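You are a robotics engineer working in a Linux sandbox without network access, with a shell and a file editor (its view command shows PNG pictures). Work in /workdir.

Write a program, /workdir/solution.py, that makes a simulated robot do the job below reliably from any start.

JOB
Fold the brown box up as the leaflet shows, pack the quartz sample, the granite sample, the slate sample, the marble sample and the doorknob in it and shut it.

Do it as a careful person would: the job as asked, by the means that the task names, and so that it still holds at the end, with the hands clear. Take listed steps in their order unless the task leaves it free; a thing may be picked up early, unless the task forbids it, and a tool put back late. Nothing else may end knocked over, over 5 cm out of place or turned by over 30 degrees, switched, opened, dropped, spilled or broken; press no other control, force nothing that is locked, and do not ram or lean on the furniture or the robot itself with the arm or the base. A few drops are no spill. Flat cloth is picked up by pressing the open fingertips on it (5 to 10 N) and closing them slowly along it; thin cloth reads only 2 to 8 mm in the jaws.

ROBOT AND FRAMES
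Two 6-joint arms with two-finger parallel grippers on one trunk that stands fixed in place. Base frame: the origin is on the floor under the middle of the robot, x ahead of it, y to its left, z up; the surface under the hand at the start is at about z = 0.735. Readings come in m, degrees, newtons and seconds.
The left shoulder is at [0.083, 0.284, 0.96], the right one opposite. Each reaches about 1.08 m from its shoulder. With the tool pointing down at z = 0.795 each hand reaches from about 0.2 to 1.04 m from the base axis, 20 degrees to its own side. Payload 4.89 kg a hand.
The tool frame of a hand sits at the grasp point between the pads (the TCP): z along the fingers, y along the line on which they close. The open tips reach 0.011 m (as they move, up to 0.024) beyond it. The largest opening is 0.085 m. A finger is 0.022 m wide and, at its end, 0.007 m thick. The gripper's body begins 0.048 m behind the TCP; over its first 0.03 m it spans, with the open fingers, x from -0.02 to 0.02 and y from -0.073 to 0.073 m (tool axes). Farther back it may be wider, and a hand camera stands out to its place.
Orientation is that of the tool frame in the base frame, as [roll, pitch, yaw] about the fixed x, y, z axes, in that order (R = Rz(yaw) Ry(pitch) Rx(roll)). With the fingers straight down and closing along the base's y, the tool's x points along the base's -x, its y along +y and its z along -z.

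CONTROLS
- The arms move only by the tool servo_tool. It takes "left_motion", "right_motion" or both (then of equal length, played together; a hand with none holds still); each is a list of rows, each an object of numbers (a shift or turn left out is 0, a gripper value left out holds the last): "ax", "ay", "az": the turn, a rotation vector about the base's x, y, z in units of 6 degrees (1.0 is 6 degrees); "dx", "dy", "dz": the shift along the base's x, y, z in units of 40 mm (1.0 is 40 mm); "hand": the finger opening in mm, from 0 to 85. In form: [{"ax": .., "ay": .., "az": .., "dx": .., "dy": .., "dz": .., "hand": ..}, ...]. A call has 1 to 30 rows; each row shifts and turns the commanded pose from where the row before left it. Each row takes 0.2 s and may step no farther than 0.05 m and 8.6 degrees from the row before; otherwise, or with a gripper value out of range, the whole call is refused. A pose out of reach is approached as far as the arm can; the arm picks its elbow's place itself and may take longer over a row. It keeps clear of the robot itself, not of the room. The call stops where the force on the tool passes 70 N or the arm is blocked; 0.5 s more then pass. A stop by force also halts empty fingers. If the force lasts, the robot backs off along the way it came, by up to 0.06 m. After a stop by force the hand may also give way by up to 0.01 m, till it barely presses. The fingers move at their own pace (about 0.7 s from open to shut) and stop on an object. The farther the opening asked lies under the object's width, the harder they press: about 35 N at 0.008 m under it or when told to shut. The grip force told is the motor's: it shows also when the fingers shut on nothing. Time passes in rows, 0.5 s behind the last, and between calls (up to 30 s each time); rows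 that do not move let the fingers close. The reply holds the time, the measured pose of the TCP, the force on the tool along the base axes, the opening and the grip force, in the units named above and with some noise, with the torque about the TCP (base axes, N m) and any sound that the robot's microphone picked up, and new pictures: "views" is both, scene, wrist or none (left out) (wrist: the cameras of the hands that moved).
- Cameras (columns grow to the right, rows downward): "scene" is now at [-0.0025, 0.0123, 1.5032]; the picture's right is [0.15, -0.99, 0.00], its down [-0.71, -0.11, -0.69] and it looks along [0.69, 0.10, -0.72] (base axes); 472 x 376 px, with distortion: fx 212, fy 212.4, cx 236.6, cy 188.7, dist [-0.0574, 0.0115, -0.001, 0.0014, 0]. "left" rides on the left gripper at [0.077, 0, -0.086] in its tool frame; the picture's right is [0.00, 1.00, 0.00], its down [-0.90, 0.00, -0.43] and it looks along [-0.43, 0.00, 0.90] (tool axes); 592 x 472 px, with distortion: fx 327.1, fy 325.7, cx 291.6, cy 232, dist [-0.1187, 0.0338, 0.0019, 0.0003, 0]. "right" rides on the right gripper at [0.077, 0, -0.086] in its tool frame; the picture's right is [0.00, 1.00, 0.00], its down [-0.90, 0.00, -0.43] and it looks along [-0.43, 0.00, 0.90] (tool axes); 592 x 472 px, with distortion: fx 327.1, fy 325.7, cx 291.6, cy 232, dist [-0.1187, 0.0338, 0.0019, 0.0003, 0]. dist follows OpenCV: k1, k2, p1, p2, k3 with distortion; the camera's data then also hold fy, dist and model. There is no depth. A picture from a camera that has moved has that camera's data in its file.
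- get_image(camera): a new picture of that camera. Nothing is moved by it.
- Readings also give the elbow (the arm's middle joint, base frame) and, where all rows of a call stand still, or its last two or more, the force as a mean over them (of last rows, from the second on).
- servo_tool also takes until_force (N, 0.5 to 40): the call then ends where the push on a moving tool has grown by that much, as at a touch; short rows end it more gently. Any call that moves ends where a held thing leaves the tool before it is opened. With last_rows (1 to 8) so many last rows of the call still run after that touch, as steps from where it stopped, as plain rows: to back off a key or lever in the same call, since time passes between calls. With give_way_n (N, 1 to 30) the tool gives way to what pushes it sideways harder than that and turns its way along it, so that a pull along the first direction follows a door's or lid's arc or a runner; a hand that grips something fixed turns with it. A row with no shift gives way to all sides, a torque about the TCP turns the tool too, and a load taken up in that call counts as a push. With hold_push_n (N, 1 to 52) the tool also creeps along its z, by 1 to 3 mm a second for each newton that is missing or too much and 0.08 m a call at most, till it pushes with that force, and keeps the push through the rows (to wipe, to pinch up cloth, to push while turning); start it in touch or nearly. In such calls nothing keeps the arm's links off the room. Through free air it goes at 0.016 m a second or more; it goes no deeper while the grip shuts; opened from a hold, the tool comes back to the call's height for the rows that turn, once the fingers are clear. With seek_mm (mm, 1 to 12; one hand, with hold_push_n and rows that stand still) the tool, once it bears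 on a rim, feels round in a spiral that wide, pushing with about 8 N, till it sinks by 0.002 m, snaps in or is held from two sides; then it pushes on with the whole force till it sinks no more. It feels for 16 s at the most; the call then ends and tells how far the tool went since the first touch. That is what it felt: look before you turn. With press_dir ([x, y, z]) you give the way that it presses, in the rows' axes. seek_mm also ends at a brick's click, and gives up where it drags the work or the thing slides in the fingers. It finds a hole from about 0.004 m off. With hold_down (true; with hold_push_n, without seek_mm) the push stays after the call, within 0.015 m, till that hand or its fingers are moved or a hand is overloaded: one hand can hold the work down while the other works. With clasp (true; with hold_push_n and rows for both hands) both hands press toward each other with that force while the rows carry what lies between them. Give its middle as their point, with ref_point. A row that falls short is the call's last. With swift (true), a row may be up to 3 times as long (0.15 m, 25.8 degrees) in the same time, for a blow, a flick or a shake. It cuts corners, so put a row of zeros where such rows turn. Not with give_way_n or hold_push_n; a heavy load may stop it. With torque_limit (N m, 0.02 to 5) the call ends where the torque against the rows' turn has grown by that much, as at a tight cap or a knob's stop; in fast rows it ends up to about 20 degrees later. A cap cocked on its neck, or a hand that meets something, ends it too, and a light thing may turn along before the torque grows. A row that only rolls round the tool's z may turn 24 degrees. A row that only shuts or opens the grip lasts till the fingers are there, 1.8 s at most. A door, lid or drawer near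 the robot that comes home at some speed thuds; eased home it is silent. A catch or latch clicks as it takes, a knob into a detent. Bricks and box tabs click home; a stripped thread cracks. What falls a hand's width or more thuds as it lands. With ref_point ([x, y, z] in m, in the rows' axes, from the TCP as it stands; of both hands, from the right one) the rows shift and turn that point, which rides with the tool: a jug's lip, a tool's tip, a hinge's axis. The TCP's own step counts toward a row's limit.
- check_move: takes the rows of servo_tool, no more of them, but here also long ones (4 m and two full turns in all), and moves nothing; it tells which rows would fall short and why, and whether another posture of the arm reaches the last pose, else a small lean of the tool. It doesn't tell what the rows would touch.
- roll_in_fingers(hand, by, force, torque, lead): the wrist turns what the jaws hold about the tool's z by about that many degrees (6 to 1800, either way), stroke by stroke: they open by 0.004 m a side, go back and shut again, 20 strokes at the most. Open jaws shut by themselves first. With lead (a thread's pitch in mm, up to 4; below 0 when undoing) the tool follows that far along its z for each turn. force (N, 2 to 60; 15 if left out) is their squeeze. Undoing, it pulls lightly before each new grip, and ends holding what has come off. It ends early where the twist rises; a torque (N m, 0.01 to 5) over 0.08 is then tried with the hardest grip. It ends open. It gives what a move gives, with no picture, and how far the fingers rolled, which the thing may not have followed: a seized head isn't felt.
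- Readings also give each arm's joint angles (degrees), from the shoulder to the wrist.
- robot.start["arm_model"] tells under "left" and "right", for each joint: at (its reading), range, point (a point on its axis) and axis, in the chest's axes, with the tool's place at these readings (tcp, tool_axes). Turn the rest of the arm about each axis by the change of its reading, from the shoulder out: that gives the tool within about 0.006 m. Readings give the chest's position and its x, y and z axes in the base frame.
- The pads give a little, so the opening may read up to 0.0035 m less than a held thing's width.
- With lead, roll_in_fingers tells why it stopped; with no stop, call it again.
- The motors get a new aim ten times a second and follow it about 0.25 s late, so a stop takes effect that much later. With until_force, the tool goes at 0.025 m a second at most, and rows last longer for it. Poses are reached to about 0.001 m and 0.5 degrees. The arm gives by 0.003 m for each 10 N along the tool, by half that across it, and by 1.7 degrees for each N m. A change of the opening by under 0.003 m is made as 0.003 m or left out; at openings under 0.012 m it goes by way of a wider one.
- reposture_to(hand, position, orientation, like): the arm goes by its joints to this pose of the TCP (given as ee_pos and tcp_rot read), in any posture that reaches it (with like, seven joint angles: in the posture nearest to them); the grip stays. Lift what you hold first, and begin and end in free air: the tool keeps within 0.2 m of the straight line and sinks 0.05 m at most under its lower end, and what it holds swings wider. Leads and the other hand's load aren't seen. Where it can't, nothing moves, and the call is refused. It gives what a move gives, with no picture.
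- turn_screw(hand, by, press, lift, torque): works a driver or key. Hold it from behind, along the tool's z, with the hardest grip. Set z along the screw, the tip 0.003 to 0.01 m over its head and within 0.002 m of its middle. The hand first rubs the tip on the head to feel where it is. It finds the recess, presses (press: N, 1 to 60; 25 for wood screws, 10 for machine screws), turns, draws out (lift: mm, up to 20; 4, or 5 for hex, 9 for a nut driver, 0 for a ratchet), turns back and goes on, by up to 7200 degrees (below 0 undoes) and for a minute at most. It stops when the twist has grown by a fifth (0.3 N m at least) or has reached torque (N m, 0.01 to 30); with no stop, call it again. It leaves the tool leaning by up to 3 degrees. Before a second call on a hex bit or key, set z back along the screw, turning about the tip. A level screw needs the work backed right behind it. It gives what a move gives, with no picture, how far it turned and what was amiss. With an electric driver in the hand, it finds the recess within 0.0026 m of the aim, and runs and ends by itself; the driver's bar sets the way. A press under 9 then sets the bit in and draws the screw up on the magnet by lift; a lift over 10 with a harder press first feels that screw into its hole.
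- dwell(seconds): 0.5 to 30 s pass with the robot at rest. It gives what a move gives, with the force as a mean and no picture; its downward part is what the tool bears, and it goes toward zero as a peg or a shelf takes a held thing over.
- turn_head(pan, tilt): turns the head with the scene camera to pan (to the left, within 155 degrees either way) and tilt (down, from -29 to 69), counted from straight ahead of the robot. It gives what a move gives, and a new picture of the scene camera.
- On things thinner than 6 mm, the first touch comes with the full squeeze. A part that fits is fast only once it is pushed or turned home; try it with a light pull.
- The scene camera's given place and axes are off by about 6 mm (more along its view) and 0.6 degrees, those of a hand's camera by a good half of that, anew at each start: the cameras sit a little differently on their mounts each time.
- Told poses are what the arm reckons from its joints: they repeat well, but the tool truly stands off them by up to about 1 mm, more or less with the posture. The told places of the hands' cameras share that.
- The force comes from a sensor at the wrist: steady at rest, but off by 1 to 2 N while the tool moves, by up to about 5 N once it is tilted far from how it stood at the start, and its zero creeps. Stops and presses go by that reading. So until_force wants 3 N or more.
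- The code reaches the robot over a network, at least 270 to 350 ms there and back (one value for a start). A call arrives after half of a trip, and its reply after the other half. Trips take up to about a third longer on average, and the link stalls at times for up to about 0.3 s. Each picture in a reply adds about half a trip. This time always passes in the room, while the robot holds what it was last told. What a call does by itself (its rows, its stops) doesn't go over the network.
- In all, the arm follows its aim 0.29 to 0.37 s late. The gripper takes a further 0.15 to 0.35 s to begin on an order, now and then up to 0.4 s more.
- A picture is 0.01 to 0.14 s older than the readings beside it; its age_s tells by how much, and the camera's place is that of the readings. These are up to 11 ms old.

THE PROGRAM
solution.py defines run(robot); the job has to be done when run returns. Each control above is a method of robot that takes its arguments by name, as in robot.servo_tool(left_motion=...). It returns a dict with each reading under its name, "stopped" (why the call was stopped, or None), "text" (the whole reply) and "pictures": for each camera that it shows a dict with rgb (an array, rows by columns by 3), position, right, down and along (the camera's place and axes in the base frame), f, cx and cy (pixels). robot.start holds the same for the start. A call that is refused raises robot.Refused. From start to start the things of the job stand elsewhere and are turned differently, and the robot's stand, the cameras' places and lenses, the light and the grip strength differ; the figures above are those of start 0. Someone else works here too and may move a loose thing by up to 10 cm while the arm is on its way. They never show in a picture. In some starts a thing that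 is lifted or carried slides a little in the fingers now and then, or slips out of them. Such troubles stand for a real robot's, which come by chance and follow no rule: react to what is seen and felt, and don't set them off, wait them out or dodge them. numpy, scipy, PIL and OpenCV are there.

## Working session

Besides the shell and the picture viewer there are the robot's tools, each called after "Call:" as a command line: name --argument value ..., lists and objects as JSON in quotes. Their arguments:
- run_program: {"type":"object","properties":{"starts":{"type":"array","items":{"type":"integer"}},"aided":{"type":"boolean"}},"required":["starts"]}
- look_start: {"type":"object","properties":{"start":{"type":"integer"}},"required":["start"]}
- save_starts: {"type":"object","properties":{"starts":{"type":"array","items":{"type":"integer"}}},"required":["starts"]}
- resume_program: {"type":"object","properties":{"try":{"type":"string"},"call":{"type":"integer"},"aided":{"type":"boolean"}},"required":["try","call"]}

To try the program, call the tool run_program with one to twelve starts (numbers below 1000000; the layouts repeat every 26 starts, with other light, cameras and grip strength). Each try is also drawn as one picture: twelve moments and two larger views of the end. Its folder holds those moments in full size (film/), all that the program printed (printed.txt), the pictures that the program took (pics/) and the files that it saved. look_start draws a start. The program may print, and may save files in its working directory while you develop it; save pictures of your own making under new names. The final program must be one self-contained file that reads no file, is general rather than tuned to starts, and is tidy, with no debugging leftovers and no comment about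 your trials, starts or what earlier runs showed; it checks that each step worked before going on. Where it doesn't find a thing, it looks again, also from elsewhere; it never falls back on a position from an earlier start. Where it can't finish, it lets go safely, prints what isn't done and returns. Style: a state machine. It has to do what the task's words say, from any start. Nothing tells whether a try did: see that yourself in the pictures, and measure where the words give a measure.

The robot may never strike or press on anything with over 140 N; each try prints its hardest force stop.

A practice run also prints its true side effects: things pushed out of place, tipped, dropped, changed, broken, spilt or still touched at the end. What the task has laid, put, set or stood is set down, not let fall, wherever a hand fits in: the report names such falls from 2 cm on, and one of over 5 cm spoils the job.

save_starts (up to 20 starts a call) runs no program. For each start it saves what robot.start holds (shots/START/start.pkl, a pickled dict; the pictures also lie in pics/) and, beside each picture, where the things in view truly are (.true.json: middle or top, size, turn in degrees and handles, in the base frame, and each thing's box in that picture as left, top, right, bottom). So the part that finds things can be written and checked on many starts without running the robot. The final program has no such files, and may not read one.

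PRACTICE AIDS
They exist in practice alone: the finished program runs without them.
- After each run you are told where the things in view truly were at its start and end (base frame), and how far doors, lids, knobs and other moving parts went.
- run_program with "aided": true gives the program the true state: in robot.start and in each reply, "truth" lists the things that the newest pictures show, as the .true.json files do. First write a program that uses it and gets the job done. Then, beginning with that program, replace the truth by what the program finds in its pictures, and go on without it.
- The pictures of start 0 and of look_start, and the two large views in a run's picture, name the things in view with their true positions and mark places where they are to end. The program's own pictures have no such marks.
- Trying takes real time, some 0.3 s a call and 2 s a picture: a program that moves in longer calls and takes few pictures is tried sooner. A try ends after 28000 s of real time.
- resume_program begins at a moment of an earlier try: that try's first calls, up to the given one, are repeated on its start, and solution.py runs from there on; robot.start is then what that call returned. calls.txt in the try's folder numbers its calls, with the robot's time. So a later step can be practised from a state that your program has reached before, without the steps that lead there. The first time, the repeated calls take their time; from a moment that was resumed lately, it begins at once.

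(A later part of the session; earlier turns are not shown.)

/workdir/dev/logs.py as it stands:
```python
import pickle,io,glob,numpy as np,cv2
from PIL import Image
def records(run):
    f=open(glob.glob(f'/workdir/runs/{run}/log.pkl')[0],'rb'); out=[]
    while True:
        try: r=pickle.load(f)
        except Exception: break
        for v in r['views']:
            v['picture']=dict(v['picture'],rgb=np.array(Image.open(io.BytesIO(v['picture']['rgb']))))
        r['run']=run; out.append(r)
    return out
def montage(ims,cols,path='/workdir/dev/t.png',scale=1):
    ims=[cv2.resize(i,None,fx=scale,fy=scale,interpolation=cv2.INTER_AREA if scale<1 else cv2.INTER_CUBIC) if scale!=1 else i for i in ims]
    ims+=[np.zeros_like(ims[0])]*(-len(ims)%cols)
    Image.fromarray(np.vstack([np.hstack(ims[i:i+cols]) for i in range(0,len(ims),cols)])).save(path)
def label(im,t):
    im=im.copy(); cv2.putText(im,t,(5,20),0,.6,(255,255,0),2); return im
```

```bash
cd /workdir
cat > dev/ps.sh <<'E'
#!/bin/bash
# compact pull story
for r in "$@"; do echo "== $r"; grep -E "PLAN|free_blank|TEE \[a|^   R " /workdir/runs/$r/trace.txt | grep -v SNAP | sed -e 's/free_blank //; s/servo //; s/stopped in row.*//; s/stops so far.*//; s/  */ /g' | awk '/^ R /{printf " R%s", substr($0,4); next}{printf "\n%s", substr($0,1,105)}'; echo; done
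E
chmod +x dev/ps.sh; dev/ps.sh 045_start24 045_start50 045_start17 | cut -c1-150
```

```text
== 045_start24

PLAN 92 250 56 (-100, 105) 33
#7 t18 L[110.2 170.1 149.5] f[-0.2 0.1 0.4] w85.2 | b[-4.4 4. ] -0.2
TEE [array([966., 304., 769.])]
#9 t23 L[ 92.2 249.6 90.5] f[-0.3 0.1 -0.9] w56.4 | b[-4.4 3.9] -0.2
#10 t27 R[-101.2 105.5 10.3] f[-0.6 0.3 1.4] w0.0 | b[-4.6 4. ] -0.3
#11 t29 R[-100.9 105.5 9.1] f[ -3.2 -13.4 49. ] w0.0 | b[-4.6 4. ] -0.3
#12 t34 L[ 92.4 248.8 8.4] f[-0.3 -0.2 1.9] w56.4 | b[-4.4 4.3] -0.2 
#13 t36 L[ 92.5 248.4 7.6] f[-0.9 -1.7 8.2] w56.8 | b[-4.4 4.3] -0.2
#14 t46 L[ 94.6 247.9 8. ] f[ 2.1 -2.7 8.6] w5.6 | b[-4. 5.3] 0.2
#15 t48 L[100.6 253.4 11.7] f[-1.4 -0.9 -1.4] w5.3 | b[-3.7 5.4] 0.3 R[-100.8 106.2 9.1] [ -3. -11. 50.3]
#16 t50 L[106.4 257.9 12. ] f[-5.9 -3.3 -0.4] w5.3 | b[-3.7 5.4] 0.3 R[-100.8 106.2 9.1] [ -2.7 -10.8 50.2]
#17 t53 L[113.4 262.6 13.6] f[-6.8 -4.1 -1.4] w5.3 | b[-4. 5.3] 0.2 R[-100.7 106.2 9.1] [ -2.6 -10.9 50. ]
TEE [array([970., 312., 766.])]
#19 t57 L[121.3 267.8 15.2] f[-4. -2.3 -1.5] w3.2 | b[-4. 5.4] 0.1 R[-100.7 106.3 9.1] [ -3. -10.2 50.3]
#20 t59 L[127. 270.7 16.2] f[-10.9 -6.6 -1.8] w3.2 | b[-4.7 5.2] -0.5 R[-100.4 106.9 9. ] [-1.5 -8.3 49.7]
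#21 t61 L[131.8 273.7 15.1] f[-16.1 -11.3 -1.5] w3.2 | b[-4.1 5.5] -1.5 R[-98.6 108.6 9.2] [ 0.8 -2.9 50.6]
TEE [array([978., 311., 765.])]
#23 t64 L[139. 277.3 14. ] f[-21.7 -14.8 -1.8] w2.7 | fw=-4 b[-3.4 6.2] -2.1 R[-96.4 110.7 9.3] [ 6.1 2.9 49.9]
#24 t66 L[144.3 280.6 13.8] f[-27.1 -19.8 -2. ] w2.7 | fw=-4 b[-3. 6.2] -3.1 R[-94.6 112. 9.5] [ 9.6 8.3 50.6]
#25 t68 L[151.3 284.8 13. ] f[-31.2 -21.7 -2.1] w2.7 | fw=-4 b[-2.3 5.8] -3.5 R[-92.8 113.3 9.4] [13.2 13.5 49.3]
TEE [array([991., 308., 764.])]
#27 t72 L[157.2 287.7 12.1] f[-35.1 -25.9 -2. ] w2.7 | fw=-4 b[-1.2 6.4] -4.7 R[-91.5 113.7 9.6] [16.6 14.9 49.9]
#28 t74 L[165.1 292.7 12.1] f[-35.8 -26.1 -1.9] w2.7 | fw=-4 b[-1.4 4.9] -6.7 R[-91.2 113.5 9.6] [17.5 14.9 50.1]
#29 t76 L[172.8 297.3 12.5] f[-35.3 -26.1 -2.3] w2.7 | fw=-4 b[5. 9.8] -6.7 R[-90.9 113.2 9.4] [17.7 13.8 50.2]
TEE [array([1006., 305., 764.])]
#31 t79 L[179.7 301.7 11.8] f[-37.4 -27.7 -2.3] w2.7 | fw=-4 b[10. 13.] -7.3 R[-89.5 113.8 9.1] [20.4 16.6 48.9]
#32 t81 L[185.8 304.9 11.1] f[-44.1 -32. -1.9] w2.7 | fw=-4 b[11.5 13.6] -7.7 R[-87.4 115. 9.1] [24.8 22.5 49.6]
#33 t84 L[194.9 269.7 22.5] f[-11.2 -5. -2.4] w2.7 | fw=-3 B=3 b[1.5 3.2] -13.3
#34 t86 L[193.9 269. 25.3] f[-1.6 -1.2 -1.7] w50.0 | b[-0.8 1.7] -13.5
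#35 t88 L[190.9 267.8 106.4] f[-6. -4.9 -4.7] w50.0 | ns=6 B=11 lid=6 b[-0.9 1.9] -13.4
#36 t93 L[110.8 171.1 150.2] f[-0.3 0.1 0.2] w85.2 | b[-1.5 1.4] -13.5
TEE [array([1010., 286., 760.])]
#38 t96 R[-91. 112. 59.8] f[-0.2 0.2 0.5] w0.0 | b[-6.1 -3.5] -13.3
#39 t100 L[ 19.5 61.8 249.3] f[-0.3 0.7 -0.3] w0.0 | b[-6.2 -3.6] -13.4
#41 t106 L[ 10.1 205. 7.6] f[-1. 0.5 1.1] w0.0 R[ 10. -105.1 8.1] f[-1.3 0.5 2.5] w0.0 | b[-4.1 2.6] -0.2
#42 t110 L[-29.6 205.1 4.3] f[2.8 2.8 9. ] w0.0 R[ -29.7 -105.2 7.2] f[ 3.9 -2.1 9.3] w0.0 | b[-41.6 3.1]
#43 t112 L[ 3.1 203.6 74. ] f[-0.6 0.2 0.3] w0.0 | b[-6.9 3. ] 0.4
#44 t113 R[ 2.9 -106. 74.1] f[-0.9 -0.3 -1.1] w0.0 | b[-7.1 2.7] 0.2
#45 t117 L[109.8 169.6 150.3] f[-0.3 0.2 -0.1] w85.2 | b[-7. 2.7] 0.2
#47 t122 L[ 18.6 59.7 250.2] f[-0.3 0.4 -0.3] w0.0 | b[-7.1 2.7] 0.3
#49 t127 L[ 10.4 204.7 7.3] f[-1. 0.8 1. ] w0.0 R[ 9.7 -104.5 8.4] f[-1.4 -1.3 1.9] w0.0 | b[-4.5 3.8] -0
#50 t130 L[-29.7 205. 4.5] f[2.9 1. 9.5] w0.0 R[ -29.7 -104.5 7.1] f[ 4.1 -1.6 10.2] w0.0 | b[-43. 4.4] 0
#51 t132 L[ 3.8 204.5 75.1] f[-0.7 0.7 0.5] w0.0 | b[-8.3 4.6] 0.3
#52 t134 R[ 3.6 -104.9 73.7] f[-0.9 -0.2 -0.5] w0.0 | b[-7.8 4.4] 0.2
#53 t137 L[109.8 169.8 149.3] f[-0.5 -0.1 -0.4] w84.8 | b[-7.9 4.3] 0.1
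== 045_start50

PLAN 92 250 56 (-35, 0) 66
#11 t18 L[109.4 169.4 150.4] f[-0.7 -0.9 -0.1] w85.3 | b[1.7 5.8] 0.3
TEE [array([966., 304., 769.])]
#15 t24 L[ 93. 249.7 90.3] f[ 0.1 -0.2 0.5] w56.4 | b[1.6 5.8] 0.3
#16 t27 R[-34.6 0.2 8.5] f[1.7 0.9 1. ] w0.0 | b[1.5 5.8] 0.2
#17 t29 R[-34.5 0.5 7.7] f[ -2.4 -11.3 49.8] w0.0 | b[1.3 6. ] 0.1
#18 t34 L[ 92.6 248.7 8.3] f[-0.8 -0.2 2.3] w56.4 | b[1.6 6.2] 0.2 
#19 t36 L[ 92.3 248.7 7.5] f[-1.3 -0.5 7.4] w57.3 | b[1.6 6.2] 0.2
#20 t45 L[ 94.2 248.4 7.4] f[ 1.7 -1.2 8. ] w7.1 | b[1.6 6.8] 0.3
#21 t48 L[ 97.1 257.1 10.9] f[-0.9 -1.7 0.4] w5.9 | b[1.8 6.9] 0.4 R[-34.5 1.6 7.6] [-2.1 -9.2 51.3]
#22 t50 L[100.3 265.3 12.9] f[-1.3 -1.5 0. ] w5.9 | b[1.8 6.9] 0.4 R[-34.4 1.7 7.6] [-1.9 -8.8 51.1]
#23 t52 L[103.4 272.7 14.5] f[-3.2 -3.3 -0.1] w5.9 | b[1.8 7.1] 0.2 R[-34.3 1.8 7.6] [-1.6 -8.3 51.1]
TEE [array([969., 316., 766.])]
#27 t56 L[107.3 280.4 15.5] f[-2.2 -3.6 0.5] w5.6 | b[1.8 7.4] 0.1 R[-34.2 2.1 7.6] [-1.4 -7.6 50.7]
#28 t59 L[111.4 290.4 16.1] f[-0.6 -0.9 0. ] w1.9 | b[1.8 7.4] 0.1 R[-34. 2.1 7.7] [-1.4 -7.5 51.2]
#29 t61 L[115.3 298.4 16.9] f[-1.2 -1.1 -0.2] w1.9 | b[2. 7.6] 0.2 R[-34. 2.3 7.7] [-1.3 -6.8 50.5]
TEE [array([969., 316., 765.])]
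#33 t66 L[117.8 305.8 16.3] f[-3.6 -5.1 -0.3] w1.9 | b[2.3 7.7] 0.0 R[-33.8 2.4 7.7] [-0.9 -6.3 50.6]
#34 t68 L[120.6 311.6 15.1] f[-7.3 -9.4 -0.7] w1.9 | b[2.5 7.8] 0.1 R[-33.7 2.7 7.7] [-0.3 -5.3 50. ]
#35 t70 L[124.3 318.8 14.5] f[ -8.8 -12.7 -0.5] w1.9 | b[3.2 8.3] -0.6 R[-33.1 3.8 7.9] [ 1.6 -0.8 50.2]
TEE [array([971., 316., 765.])]
#39 t73 L[128. 326.8 14.7] f[-10. -13.4 -0.2] w1.9 | b[3.5 8.7] -0.8 R[-32.7 4.2 7.9] [ 2.1 -0. 49.6]
#40 t75 L[132.4 336.6 15.2] f[ -6.7 -10. -0.3] w1.9 | b[4.2 8.8] -1.1 R[-32.3 4.3 7.7] [ 2.6 0.6 49.6]
#41 t78 L[136. 344. 15.] f[ -6.5 -10. 0.2] w1.9 | b[4.1 9. ] -1.2 R[-32.3 4.4 7.7] [ 2.9 0.7 49.7]
TEE [array([973., 318., 765.])]
#45 t82 L[138.9 350.3 14.1] f[ -9.9 -15.1 -0.9] w1.9 | b[4.4 8.9] -1.4 R[-32.2 4.6 7.7] [ 3.7 0.8 49.3]
#46 t84 L[144.8 364.6 17.1] f[-1.1 -0.2 0.5] w1.5 | b[4.5 9. ] -1.3 R[-32.1 4.6 7.7] [ 3.4 0.4 50.1]
#47 t86 L[144.9 288. 23.8] f[-0.9 0.5 0.4] w1.5 | b[4.4 8.9] -1.4
#48 t89 L[143.9 288.1 27.2] f[-0.6 0.4 0.3] w49.9 | b[4.4 8.9] -1.4
#49 t90 L[143.8 289. 108. ] f[-1.2 -0.1 0.7] w49.9 | b[4.5 9. ] -1.4
#50 t94 L[110.2 171.3 149.8] f[-0.3 -0.7 0.2] w85.3 | b[4.4 9.1] -1.3
TEE [array([972., 311., 764.])]
#54 t98 R[-32.2 4.9 66.1] f[0.6 1.1 0.5] w0.0 | b[3.4 7.4] -1.3
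#55 t102 L[ 17.3 61.4 250.1] f[-1. -0.9 0.3] w0.0 | b[3.4 7.3] -1.4
#59 t109 L[ 9.8 207.1 6.8] f[ 0.3 -1.2 1.2] w0.0 R[ 9.7 -105.2 7.2] f[ 0.5 -0. 2.7] w0.0 | b[1.2 4.8] 0.3
#60 t112 L[-30.2 207.4 3.6] f[3.5 0.2 9.5] w0.0 R[ -30.6 -104.9 6.1] f[ 3.9 -0.8 9.4] w0.0 | b[-33.5 5.5]
#61 t114 L[ 3.4 206.7 74. ] f[ 0.2 -0.9 -0.6] w0.0 | b[1.4 5.5] 0.2
#62 t116 R[ 2.9 -105.3 75.4] f[0.7 0.8 1.2] w0.0 | b[1.5 5.2] 0.1
#63 t119 L[110.7 170.5 150.6] f[-0.6 -0.2 -0.6] w85.3 | b[1.3 5.2] 0.1
TEE [array([968., 315., 762.])]
#66 t124 L[ 17.5 60.6 250.4] f[-0.6 -0.5 0. ] w0.0 | b[1.5 5.3] 0.1
#69 t130 L[ 9.9 205.1 7.1] f[-0. -0.9 0.4] w0.0 R[ 8.9 -104.7 7.1] f[ 0.4 -0.1 1.6] w0.0 | b[1.5 4.9] 0.3
#70 t133 L[-30.4 206.4 3.6] f[ 4. -2.1 9.9] w0.0 R[ -31.3 -104.9 5.8] f[4.8 0.2 8.8] w0.0 | b[-34.1 6.2] 
#71 t135 L[ 3. 205.3 75. ] f[ 0.2 -1.8 0.5] w0.0 | b[0.9 6.3] -0.1
#72 t136 R[ 1.7 -104.8 75.3] f[0.4 0.4 0.6] w0.0 | b[0.1 5.7] -0.2
#73 t140 L[109.8 169.9 150.3] f[-0.7 -0.4 0. ] w84.9 | b[0.2 6. ] -0.2
== 045_start17

PLAN 122 218 75 (-100, 105) 32
#7 t17 L[109.4 170. 150.6] f[0.7 0. 0.9] w85.2 | b[ 3.3 -1.4] -0.1
TEE [array([1016., 304., 769.])]
#9 t21 L[121.6 217.3 89.8] f[0.6 0.5 0.4] w75.2 | b[ 3.3 -1.4] -0.1
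#10 t25 R[-100.4 105.3 9. ] f[-0.6 -0.4 0. ] w0.0 | b[ 3.2 -1.4] -0.1
#11 t27 R[-100.3 105.2 8. ] f[ -6.3 -14.1 47.4] w0.0 | b[ 3.6 -1.4] -0.0
#12 t32 L[121.4 216.9 8.8] f[-0.1 -0.3 3. ] w75.6 | b[ 3.6 -1.4] -0.0 
#13 t34 L[121.7 216.6 8.2] f[0.9 0.1 8.2] w76.0 | b[ 3.6 -1.4] -0.0
#14 t40 L[124.8 217.1 8.4] f[ 2.7 -1. 8.5] w7.6g | b[ 4.1 -0.7] 0.2
#15 t43 L[131.4 221.8 12.8] f[-1.1 -0.4 -0.7] w7.2g | b[ 4.1 -0.7] 0.2 R[-100.1 105.6 8. ] [ -5.7 -13.2 50.3]
#16 t45 L[138.5 226.4 14. ] f[-3.2 -0.8 0.6] w7.2g | b[ 3.9 -0.6] 0.1 R[-100. 105.7 8.1] [ -6.5 -12. 50.3]
#17 t47 L[146.1 231.2 14.9] f[-4.4 -1.4 -0.5] w7.2g | b[ 3.9 -0.6] 0.1 R[-100. 105.7 8.1] [ -6.2 -11.5 49.9]
TEE [array([1027., 317., 764.])]
#19 t51 L[155.5 237.5 16.8] f[-1.5 -0.5 -0.3] w7.2g | b[ 3.8 -0.7] 0.0 R[-100. 105.8 8.1] [ -6.4 -11.4 50.3]
#20 t53 L[163. 241.7 17.5] f[ 0.2 -0. 0.8] w7.2g | b[ 3.9 -0.6] 0.1 R[-100. 105.8 8.1] [ -6.4 -11.5 50. ]
#21 t56 L[170.8 246.6 17.7] f[-0.6 -0.1 0.4] w7.2g | b[ 3.9 -0.6] 0.1 R[-100. 105.8 8.1] [ -6.2 -11.1 50.1]
TEE [array([1043., 318., 764.])]
#23 t59 L[178.2 251.7 18.1] f[ 0.3 -0.1 0.5] w7.2g | b[ 3.9 -0.6] 0.1 R[-99.9 106. 8.1] [ -6.2 -10.9 49.9]
#24 t61 L[178.1 229.6 24.8] f[0.3 0.5 0.8] w7.2g | b[ 3.9 -0.6] 0.1
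#25 t63 L[177.3 229.2 27.9] f[0.3 0.6 0.5] w50.0 | b[ 3.9 -0.6] 0.1
#26 t64 L[177.5 229.8 108.2] f[ 0.6 0.8 -0.4] w50.0 | b[ 3.9 -0.4] 0.2
#27 t68 L[109.6 170.7 149.7] f[ 0.2 -0.3 -0.3] w84.8 | b[ 3.8 -0.2] 0.1
TEE [array([1047., 310., 762.])]
#29 t70 R[-99.7 105.9 61.9] f[ 0.2 -0.5 -0.6] w0.0 | b[ 3.2 -1.9] -0.2
#30 t75 L[ 18. 59.6 249.3] f[0.8 0.6 0.1] w0.0 | b[ 3.4 -1.8] -0.1
#32 t80 L[ 9.9 204.8 6.2] f[-0.3 -0. 0.5] w0.0 R[ 10.4 -105.6 7.7] f[-0.5 -0.6 -0.6] w0.0 | b[ 2.7 -2.3] 
#33 t83 L[-30.4 204.9 3.6] f[4.2 1.4 9.4] w0.0 R[ -30. -105.5 6.3] f[ 3.9 -1.5 9. ] w0.0 | b[-32.9 -1.5] 
#34 t85 L[ 2.4 203.9 73.7] f[-0.2 0.3 0.5] w0.0 | b[ 2.1 -1.5] -0.3
#35 t86 R[ 3.3 -105.4 73. ] f[-0.4 -1. -0.9] w0.0 | b[ 1.4 -1.6] -0.4
#36 t90 L[109. 171.3 149.9] f[0.8 0.4 0.3] w85.2 | b[ 1.5 -1.7] -0.4
#38 t94 L[ 18.3 59.8 249.9] f[0.5 0.2 0.2] w0.0 | b[ 1.5 -1.7] -0.4
#40 t99 L[ 11.2 204.6 5.8] f[0.4 0.6 0. ] w0.0 R[ 9.6 -104.8 7.1] f[-0.3 -1. 0.9] w0.0 | b[ 1.9 -2.3] 0.0
#41 t103 L[-29.2 205.1 3.6] f[ 3.6 1. 10.1] w0.0 R[ -29.9 -105.9 6.2] f[ 3.7 -3. 9.3] w0.0 | b[-33. -2.3]
#42 t104 L[ 3.8 204. 75.2] f[0.2 0.2 0.2] w0.0 | b[ 1.5 -2.3] -0.2
#43 t106 R[ 2.4 -105. 74.3] f[-0.2 -0.9 -0.2] w0.0 | b[ 1. -2.6] -0.2
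#44 t109 L[110.3 169.9 150.4] f[-0.2 0.5 -0.1] w85.2 | b[ 1.2 -2.5] -0.2
```

```bash
cd /workdir && cat > dev/pics.py <<'E'
import sys; sys.path.insert(0,'/workdir/dev')
from logs import *
ims=[]; cols=max(len([r for r in records(run) if r['kind']=='pic']) for run in sys.argv[1:]); cols=min(cols,5)
for run in sys.argv[1:]:
    row=[label((255*(r['views'][0]['picture']['rgb']/255.)**.8).astype(np.uint8),f"{run[9:]}:{r['n']}") for r in records(run) if r['kind']=='pic']
    ims+=row+[row[0]*0]*(-len(row)%cols)
montage(ims,cols,scale=min(1,1550/592/cols))
E
python3 dev/pics.py 045_start24 045_start50 045_start17
```

```text
(no output)
```

View /workdir/dev/t.png

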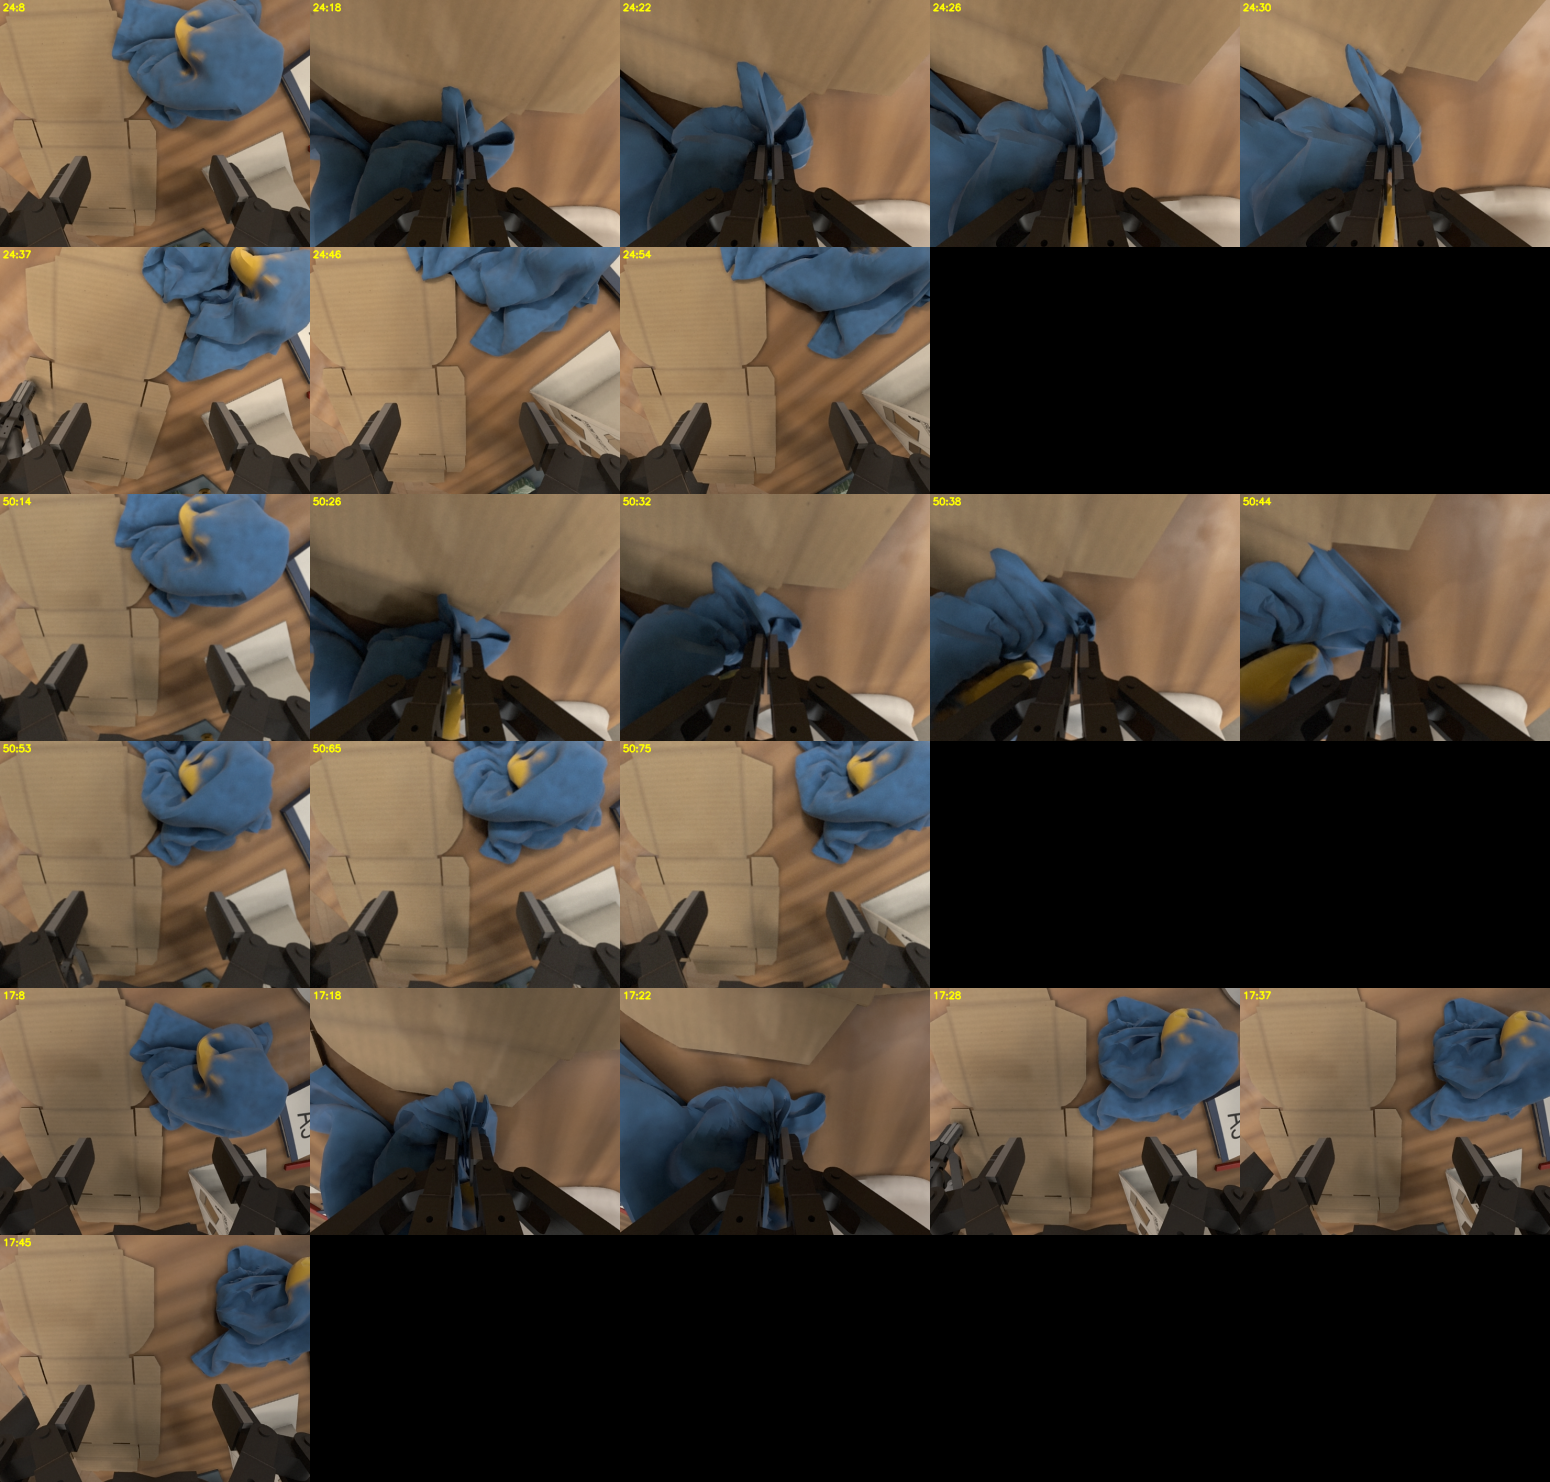

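```bash
cd /workdir && dev/ps.sh 045_start76 045_start22 045_start48 | grep -v -E "^#.* (R\[|.*w0.0 R)" | cut -c1-140;  dev/ps.sh 045_start76 045_start22 045_start48 | grep -E "==|R\[.*\] \[" | cut -c1-150; python3 dev/pics.py 045_start76 045_start22 045_start48
```

```text
== 045_start76

PLAN 122 240 75 (-35, 0) 62
#7 t18 L[109.7 169.9 149.7] f[-0.2 0.1 0. ] w85.2 | b[-2.5 1.2] 0.1
TEE [array([966., 304., 769.])]
#9 t23 L[121.3 239.3 89.8] f[-1.9 -0.5 0.1] w75.1 | b[-2.5 1.2] 0.1
#12 t33 L[121. 238.7 10.6] f[-2. -0. 3.5] w75.7 | b[-2.4 1.8] -0.0 
#13 t36 L[121.9 238.1 8.2] f[-1.5 -1.7 8.1] w74.4 | b[-2. 2.] 0.1
#14 t49 L[124.6 239.2 8.7] f[-0.3 -0.3 8.1] w8.5g | b[-1.8 2.9] -0.0
TEE [array([979., 325., 761.])]
TEE [array([990., 330., 761.])]
TEE [array([1001., 339., 759.])]
TEE [array([1015., 349., 759.])]
#33 t87 L[183.8 353.3 15.3] f[-1.3 -0.2 1. ] w6.0 | b[21. 34.1] -9.3 
PRINT Trouble while trying to free_blank: 
#34 t89 L[182.7 351.3 108.4] f[-2.3 -1.8 -1.9] w6.4 | F=3 b[21.1 37.1] -7.9 
#35 t94 L[109.1 169.9 152. ] f[-0.1 0.2 -0.1] w85.2 | b[21.4 36.7] -8.0 
#38 t100 L[ 18.2 60.6 250.5] f[ 0.1 0.3 -0.2] w0.0 | b[20.8 37.3] -7.7 
#43 t111 L[ 4. 205.2 75.6] f[-1.5 0.1 0.7] w0.0 | b[-4.2 0.3] 0.6 
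#45 t117 L[108.8 169.1 150.4] f[-0.5 0.3 -0.3] w84.8 | b[-3.9 -0.1] 0.3 
#47 t121 L[ 18.7 60.7 249.9] f[-0.2 0.5 0. ] w0.0 | b[-3.9 0. ] 0.3 
#51 t131 L[ 3.3 205.5 74. ] f[-1.3 -0.3 0.5] w0.0 | b[-2.5 1.9] 1.0 
#53 t136 L[109.2 169.6 149.8] f[-0.3 -0.2 0.1] w85.2 | b[-2.3 1.5] 0.5 
== 045_start22

PLAN 94 210 56 (-45, -10) 64
#11 t19 L[109.2 169.8 150.4] f[-0.3 0. 0.7] w85.1 | b[4.8 0.1] 0.1
TEE [array([1016., 354., 768.])]
#16 t25 L[ 93.3 210. 90.3] f[-0.1 -0.2 -0.2] w56.2 | b[4.8 0.1] 0.1
#19 t35 L[ 92.5 208.8 7.5] f[-0. 1.2 1.9] w56.2 | b[6. 0.3] 0.0 
#20 t37 L[ 92.5 209. 6.6] f[-0.7 -1. 8.3] w56.6 | b[6. 0.3] 0.0
#21 t46 L[ 94.1 207.7 6.5] f[ 0. -2.5 7.7] w3.4 | b[6.6 1.4] 0.2
TEE [array([1017., 364., 766.])]
TEE [array([1017., 364., 766.])]
#37 t69 L[139.9 226.4 22.9] f[-0.6 0.5 -0.1] w0.0 | b[8. 2.6] -0.3
#38 t71 L[139.2 226.7 26.5] f[-0.7 0.4 0. ] w50.9 | b[8. 2.6] -0.3
#39 t73 L[140.3 226.4 108.5] f[-0.7 0.9 -0.2] w50.9 | b[8. 2.6] -0.3
#40 t76 L[109.6 170.4 150.2] f[-0.2 -0.1 0.2] w85.1 | fs=3 b[7.9 2.6] -0.2
TEE [array([1016., 362., 765.])]
#46 t85 L[ 17.5 59.5 249.6] f[-0. 0.1 0.1] w0.0 | b[6.9 0.5] -0.5
#53 t96 L[ 2.6 204.7 74.7] f[-0.2 0.3 -0.3] w0.0 | b[0.6 1. ] 0.3
#55 t102 L[109.4 169.9 149.4] f[-0.9 0.4 -0.1] w85.1 | b[1.9 1.1] -0.6
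TEE [array([989., 372., 764.])]
#59 t107 L[ 16.8 60.3 249.4] f[-0.5 0.1 0. ] w0.0 | b[1.7 1. ] -0.7
#66 t119 L[ 1.9 204.8 73. ] f[-0.3 -0.1 -0.7] w0.0 | b[1. 2.1] 1.0
#68 t124 L[109.1 170.5 150.5] f[-0.4 0. 0.3] w85.1 | b[1. 1.9] 1.0
TEE [array([956., 383., 763.])]
== 045_start48

PLAN 122 200 75 (-100, 105) 30
#7 t19 L[108.6 169.9 150.9] f[-0.2 -0. 0.4] w85.1 | b[-3.1 -3.3] -0.2
TEE [array([1016., 354., 768.])]
#9 t24 L[123.3 200.2 90. ] f[-0.2 -0.5 0.4] w75.2 | b[-3.1 -3.3] -0.2
#12 t34 L[122.2 200. 9.9] f[-0.7 -0.9 2.7] w75.7 | b[-3.2 -4.3] -0.7 
#13 t38 L[123. 199.8 8.4] f[1.7 0.2 7.4] w74.4 | b[-3. -4.3] -0.7
#14 t48 L[126.2 198.6 7.2] f[ 1.6 -2.7 8.3] w7.9g | b[ 0.4 -0.2] 1.1
TEE [array([1028., 371., 763.])]
TEE [array([1037., 373., 762.])]
#25 t70 L[182.1 231.7 13.7] f[-29.8 -14.5 -0.6] w4.8g | b[ 2.3 -1.5] -1.5 left hand out of reach, approac
#26 t72 L[188.9 235.5 16. ] f[-27.1 -12.5 -1.3] w4.4g | b[ 2.5 -1. ] -1.5 left hand out of reach, approac
#27 t73 L[189.3 235.9 16.1] f[-28.7 -13.1 -1.3] w4.4g | b[ 2.5 -1. ] -1.5 left hand out of reach, approac
#28 t75 L[190. 236.7 16.4] f[-29.6 -14. -1.5] w4.4g | b[ 2.5 -1. ] -1.5 left hand out of reach, approache
PRINT Trouble while trying to free_blank: out of reach
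#29 t77 L[187.1 232.7 8.8] f[-17.7 -7.4 2.4] w4.4g | b[ 2.5 -1.5] -1.7 
#30 t79 L[186.9 232.8 8. ] f[-2.7 -0.7 1.7] w14.3 | b[ 2.5 -1.5] -1.7
#31 t80 L[189.1 236.5 64.5] f[-0.4 -0.6 -0.4] w14.3 | b[ 2.5 -1.5] -1.7 left hand out of reach, approache
#32 t83 L[186.3 234.3 86.5] f[-0.4 -0.1 0.4] w14.3 | b[ 2.5 -1.5] -1.7 left hand out of reach, approached
#33 t84 L[185.5 233.8 90.5] f[-0.6 -0.3 0.4] w14.3 | b[ 2.5 -1.5] -1.7 left hand out of reach, approached
#34 t85 L[185. 233.3 94.6] f[-0.3 -0.4 0.2] w14.3 | b[ 2.5 -1.5] -1.7 left hand out of reach, approached 
#35 t89 L[109.6 169.7 150.9] f[-0.3 0.5 0.2] w85.1 | b[ 2.5 -1.5] -1.7
TEE [array([1042., 373., 760.])]
#38 t96 L[ 17.8 60.2 250.1] f[-0.6 -0.1 0.3] w0.0 | b[ 0.1 -3.5] -1.5
#43 t107 L[ 2.9 203.9 73.4] f[-0.5 0.1 -0.2] w0.0 | b[-6. -0.6] 0.6
#45 t112 L[110.1 170.5 149.7] f[-0.6 0.1 0.4] w85.1 | b[-6. -0.4] 0.5
TEE [array([1011., 383., 759.])]
#47 t117 L[ 18.7 60.5 249.8] f[0.1 0.1 0.2] w0.0 | b[-6.1 -0.4] 0.5
#52 t128 L[ 4.1 205. 74.4] f[-0.7 0.4 0.1] w0.0 | b[-4.3 -1.1] 0.6
#54 t133 L[109.9 170.9 149.1] f[-0.4 -0.3 0.8] w84.7 | b[-4.7 -1.2] 0.2
TEE [array([976., 394., 759.])]
== 045_start76
#15 t52 L[127.9 248.2 11.9] f[-2.5 -0.4 0.6] w8.1g | b[-2. 3.] -0.1 R[-35. 1.8 7.8] [-2.8 -8.5 52.4]
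#16 t55 L[131.9 255.3 13. ] f[-3. -1.2 0.1] w8.1g | b[-2. 2.9] -0.2 R[-34.9 1.9 7.8] [-2.9 -8.4 52.3]
#17 t57 L[135.6 263.6 13.9] f[-5.7 -3.1 -0.3] w7.5g | b[-1.9 2.9] -0.2 R[-34.8 2. 7.8] [-2.9 -7.7 52.3]
#19 t60 L[138.5 270. 15.2] f[-8.4 -5.3 -0.4] w7.5g | b[-1.6 3.2] -0.3 R[-34.5 2.1 8. ] [-2.1 -7.1 51.9]
#20 t62 L[142.3 277.3 16. ] f[-10.3 -7.7 -0.9] w8.1g | b[-0.5 3.7] -0.9 R[-33.9 2.8 7.9] [-0.2 -4.2 51.4]
#21 t65 L[146.3 284.1 16.7] f[-11.1 -9.7 -0.9] w8.1g | b[0.2 3.8] -1.2 R[-33.3 3.3 8. ] [ 1. -2.8 51. ]
#23 t68 L[150.5 291.5 15.8] f[-11.5 -11.8 0.1] w8.1g | b[0.4 3.8] -1.4 R[-33. 3.6 8. ] [ 1.8 -1.6 51.1]
#24 t70 L[154.6 299.5 16.2] f[-12.1 -12.2 -0.1] w8.1g | b[1. 4.2] -2.1 R[-32.7 4.1 7.9] [ 3.3 0.8 50.9]
#25 t72 L[158.7 306.7 15.8] f[-13.7 -14.9 -0.1] w8.1g | b[1.4 4.4] -2.3 R[-32.3 4.4 7.9] [ 4.2 2.3 50.5]
#27 t75 L[163.1 316.3 16.5] f[-12.2 -12.1 0.3] w7.5g | b[2.2 4.4] -2.8 R[-31.6 5.2 8.2] [ 5.6 4.7 50.5]
#28 t78 L[167.3 322.9 16. ] f[-14.3 -14.7 0. ] w7.5g | b[2.4 4.8] -3.2 R[-31.3 5.3 8.2] [ 6.5 5.5 50.1]
#29 t80 L[170.4 329.5 15.5] f[-15.6 -17.1 0.1] w7.5g | b[3.1 4.7] -3.7 R[-30.7 5.7 8. ] [ 7.8 6.8 50. ]
#31 t83 L[175. 335.9 15.9] f[-17.1 -20.6 0.5] w7.5g | b[3.6 5.1] -4.2 R[-30.3 6.2 8. ] [ 9. 9.1 49.3]
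#32 t85 L[178.8 342.7 15.1] f[-18.3 -22.3 0.5] w7.5g | b[3.9 5.4] -4.4 R[-30. 6.5 8.1] [ 9.6 10.3 49.1]
== 045_start22
#22 t48 L[ 96. 213. 8.2] f[-5.2 -8.3 -0.5] w4.2g | b[6.6 1.4] 0.2 R[-43. -8.7 7.7] [-2.8 -6.9 50.3]
#23 t50 L[ 99.1 220.4 8.7] f[ -8.5 -11.2 -0.6] w4.2g | b[7.2 1.7] 0.1 R[-42.3 -8. 7.7] [-1. -4. 49.8]
#24 t52 L[103.5 230.1 10.9] f[-6.7 -6.1 -0.3] w3.4 | b[7.2 2.2] -0.1 R[-42. -7.8 7.8] [-0.4 -4. 50.2]
#29 t57 L[108.3 237.8 12. ] f[-5. -6.2 -0.7] w3.4 | b[7.6 2.3] -0.1 R[-41.9 -7.6 7.8] [ 0. -3.3 50. ]
#30 t60 L[111.9 245.8 13.8] f[-6.1 -7.7 -1.2] w3.0 | b[7.6 2.3] -0.1 R[-41.9 -7.5 7.8] [ 0.5 -2.4 49.9]
#31 t62 L[114.9 254.1 13.9] f[-6.6 -8.3 -0.9] w3.0 | b[7.6 2.3] -0.1 R[-41.7 -7.2 8. ] [ 1.1 -2.2 49.4]
#36 t66 L[121.8 266.3 16.6] f[-0.6 0.1 -0.3] w1.5 | b[8. 2.5] -0.3  R[-41.6 -7.1 8. ] [ 0.9 -2.1 49.6]
== 045_start48
#15 t50 L[131.3 203.8 9.4] f[-4.6 -1.2 0.8] w7.7 | b[ 0.6 -0.2] 1.1 R[-99.5 107.8 8.7] [ -8.7 -12.9 49.7]
#16 t52 L[138.3 207.8 10.7] f[-6.2 -2. 0. ] w7.7 | b[ 0.6 -0.2] 1.1 R[-99.4 107.9 8.7] [ -8.2 -12.4 49.8]
#17 t54 L[145.4 211.7 12.3] f[-9.3 -3.2 0. ] w7.3 | b[ 0.7 -0.5] 0.8 R[-99.1 108.2 8.7] [ -7. -10.1 49.3]
#19 t58 L[153.6 216.6 14.2] f[-8.5 -2.9 -0.2] w6.4 | b[ 0.6 -0.7] 0.7 R[-99. 108.2 8.8] [-6.5 -9.9 49.3]
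#20 t61 L[161.7 220.4 15.8] f[-8.1 -3.1 -0.4] w4.8g | b[ 0.6 -0.7] 0.7 R[-99. 108.2 8.8] [-6.3 -9.8 49.6]
#21 t63 L[167. 223.9 15.2] f[-14.5 -6.2 0.1] w4.8g | b[ 0.2 -0.9] 0.0 R[-97.9 108.8 9. ] [-3. -5.6 49.3]
#23 t66 L[173.1 226.5 14.5] f[-19.8 -9.3 -0.2] w4.8g | b[ 0.5 -1.6] -0.8 R[-96.3 109.8 8.8] [ 2.3 -2.9 50. ]
#24 t68 L[178.8 229.9 13.4] f[-26.1 -12.3 -0.1] w4.8g | b[ 1.4 -1.5] -1.5 R[-94.1 110.9 9.1] [ 7.2 2.8 50.2]
```

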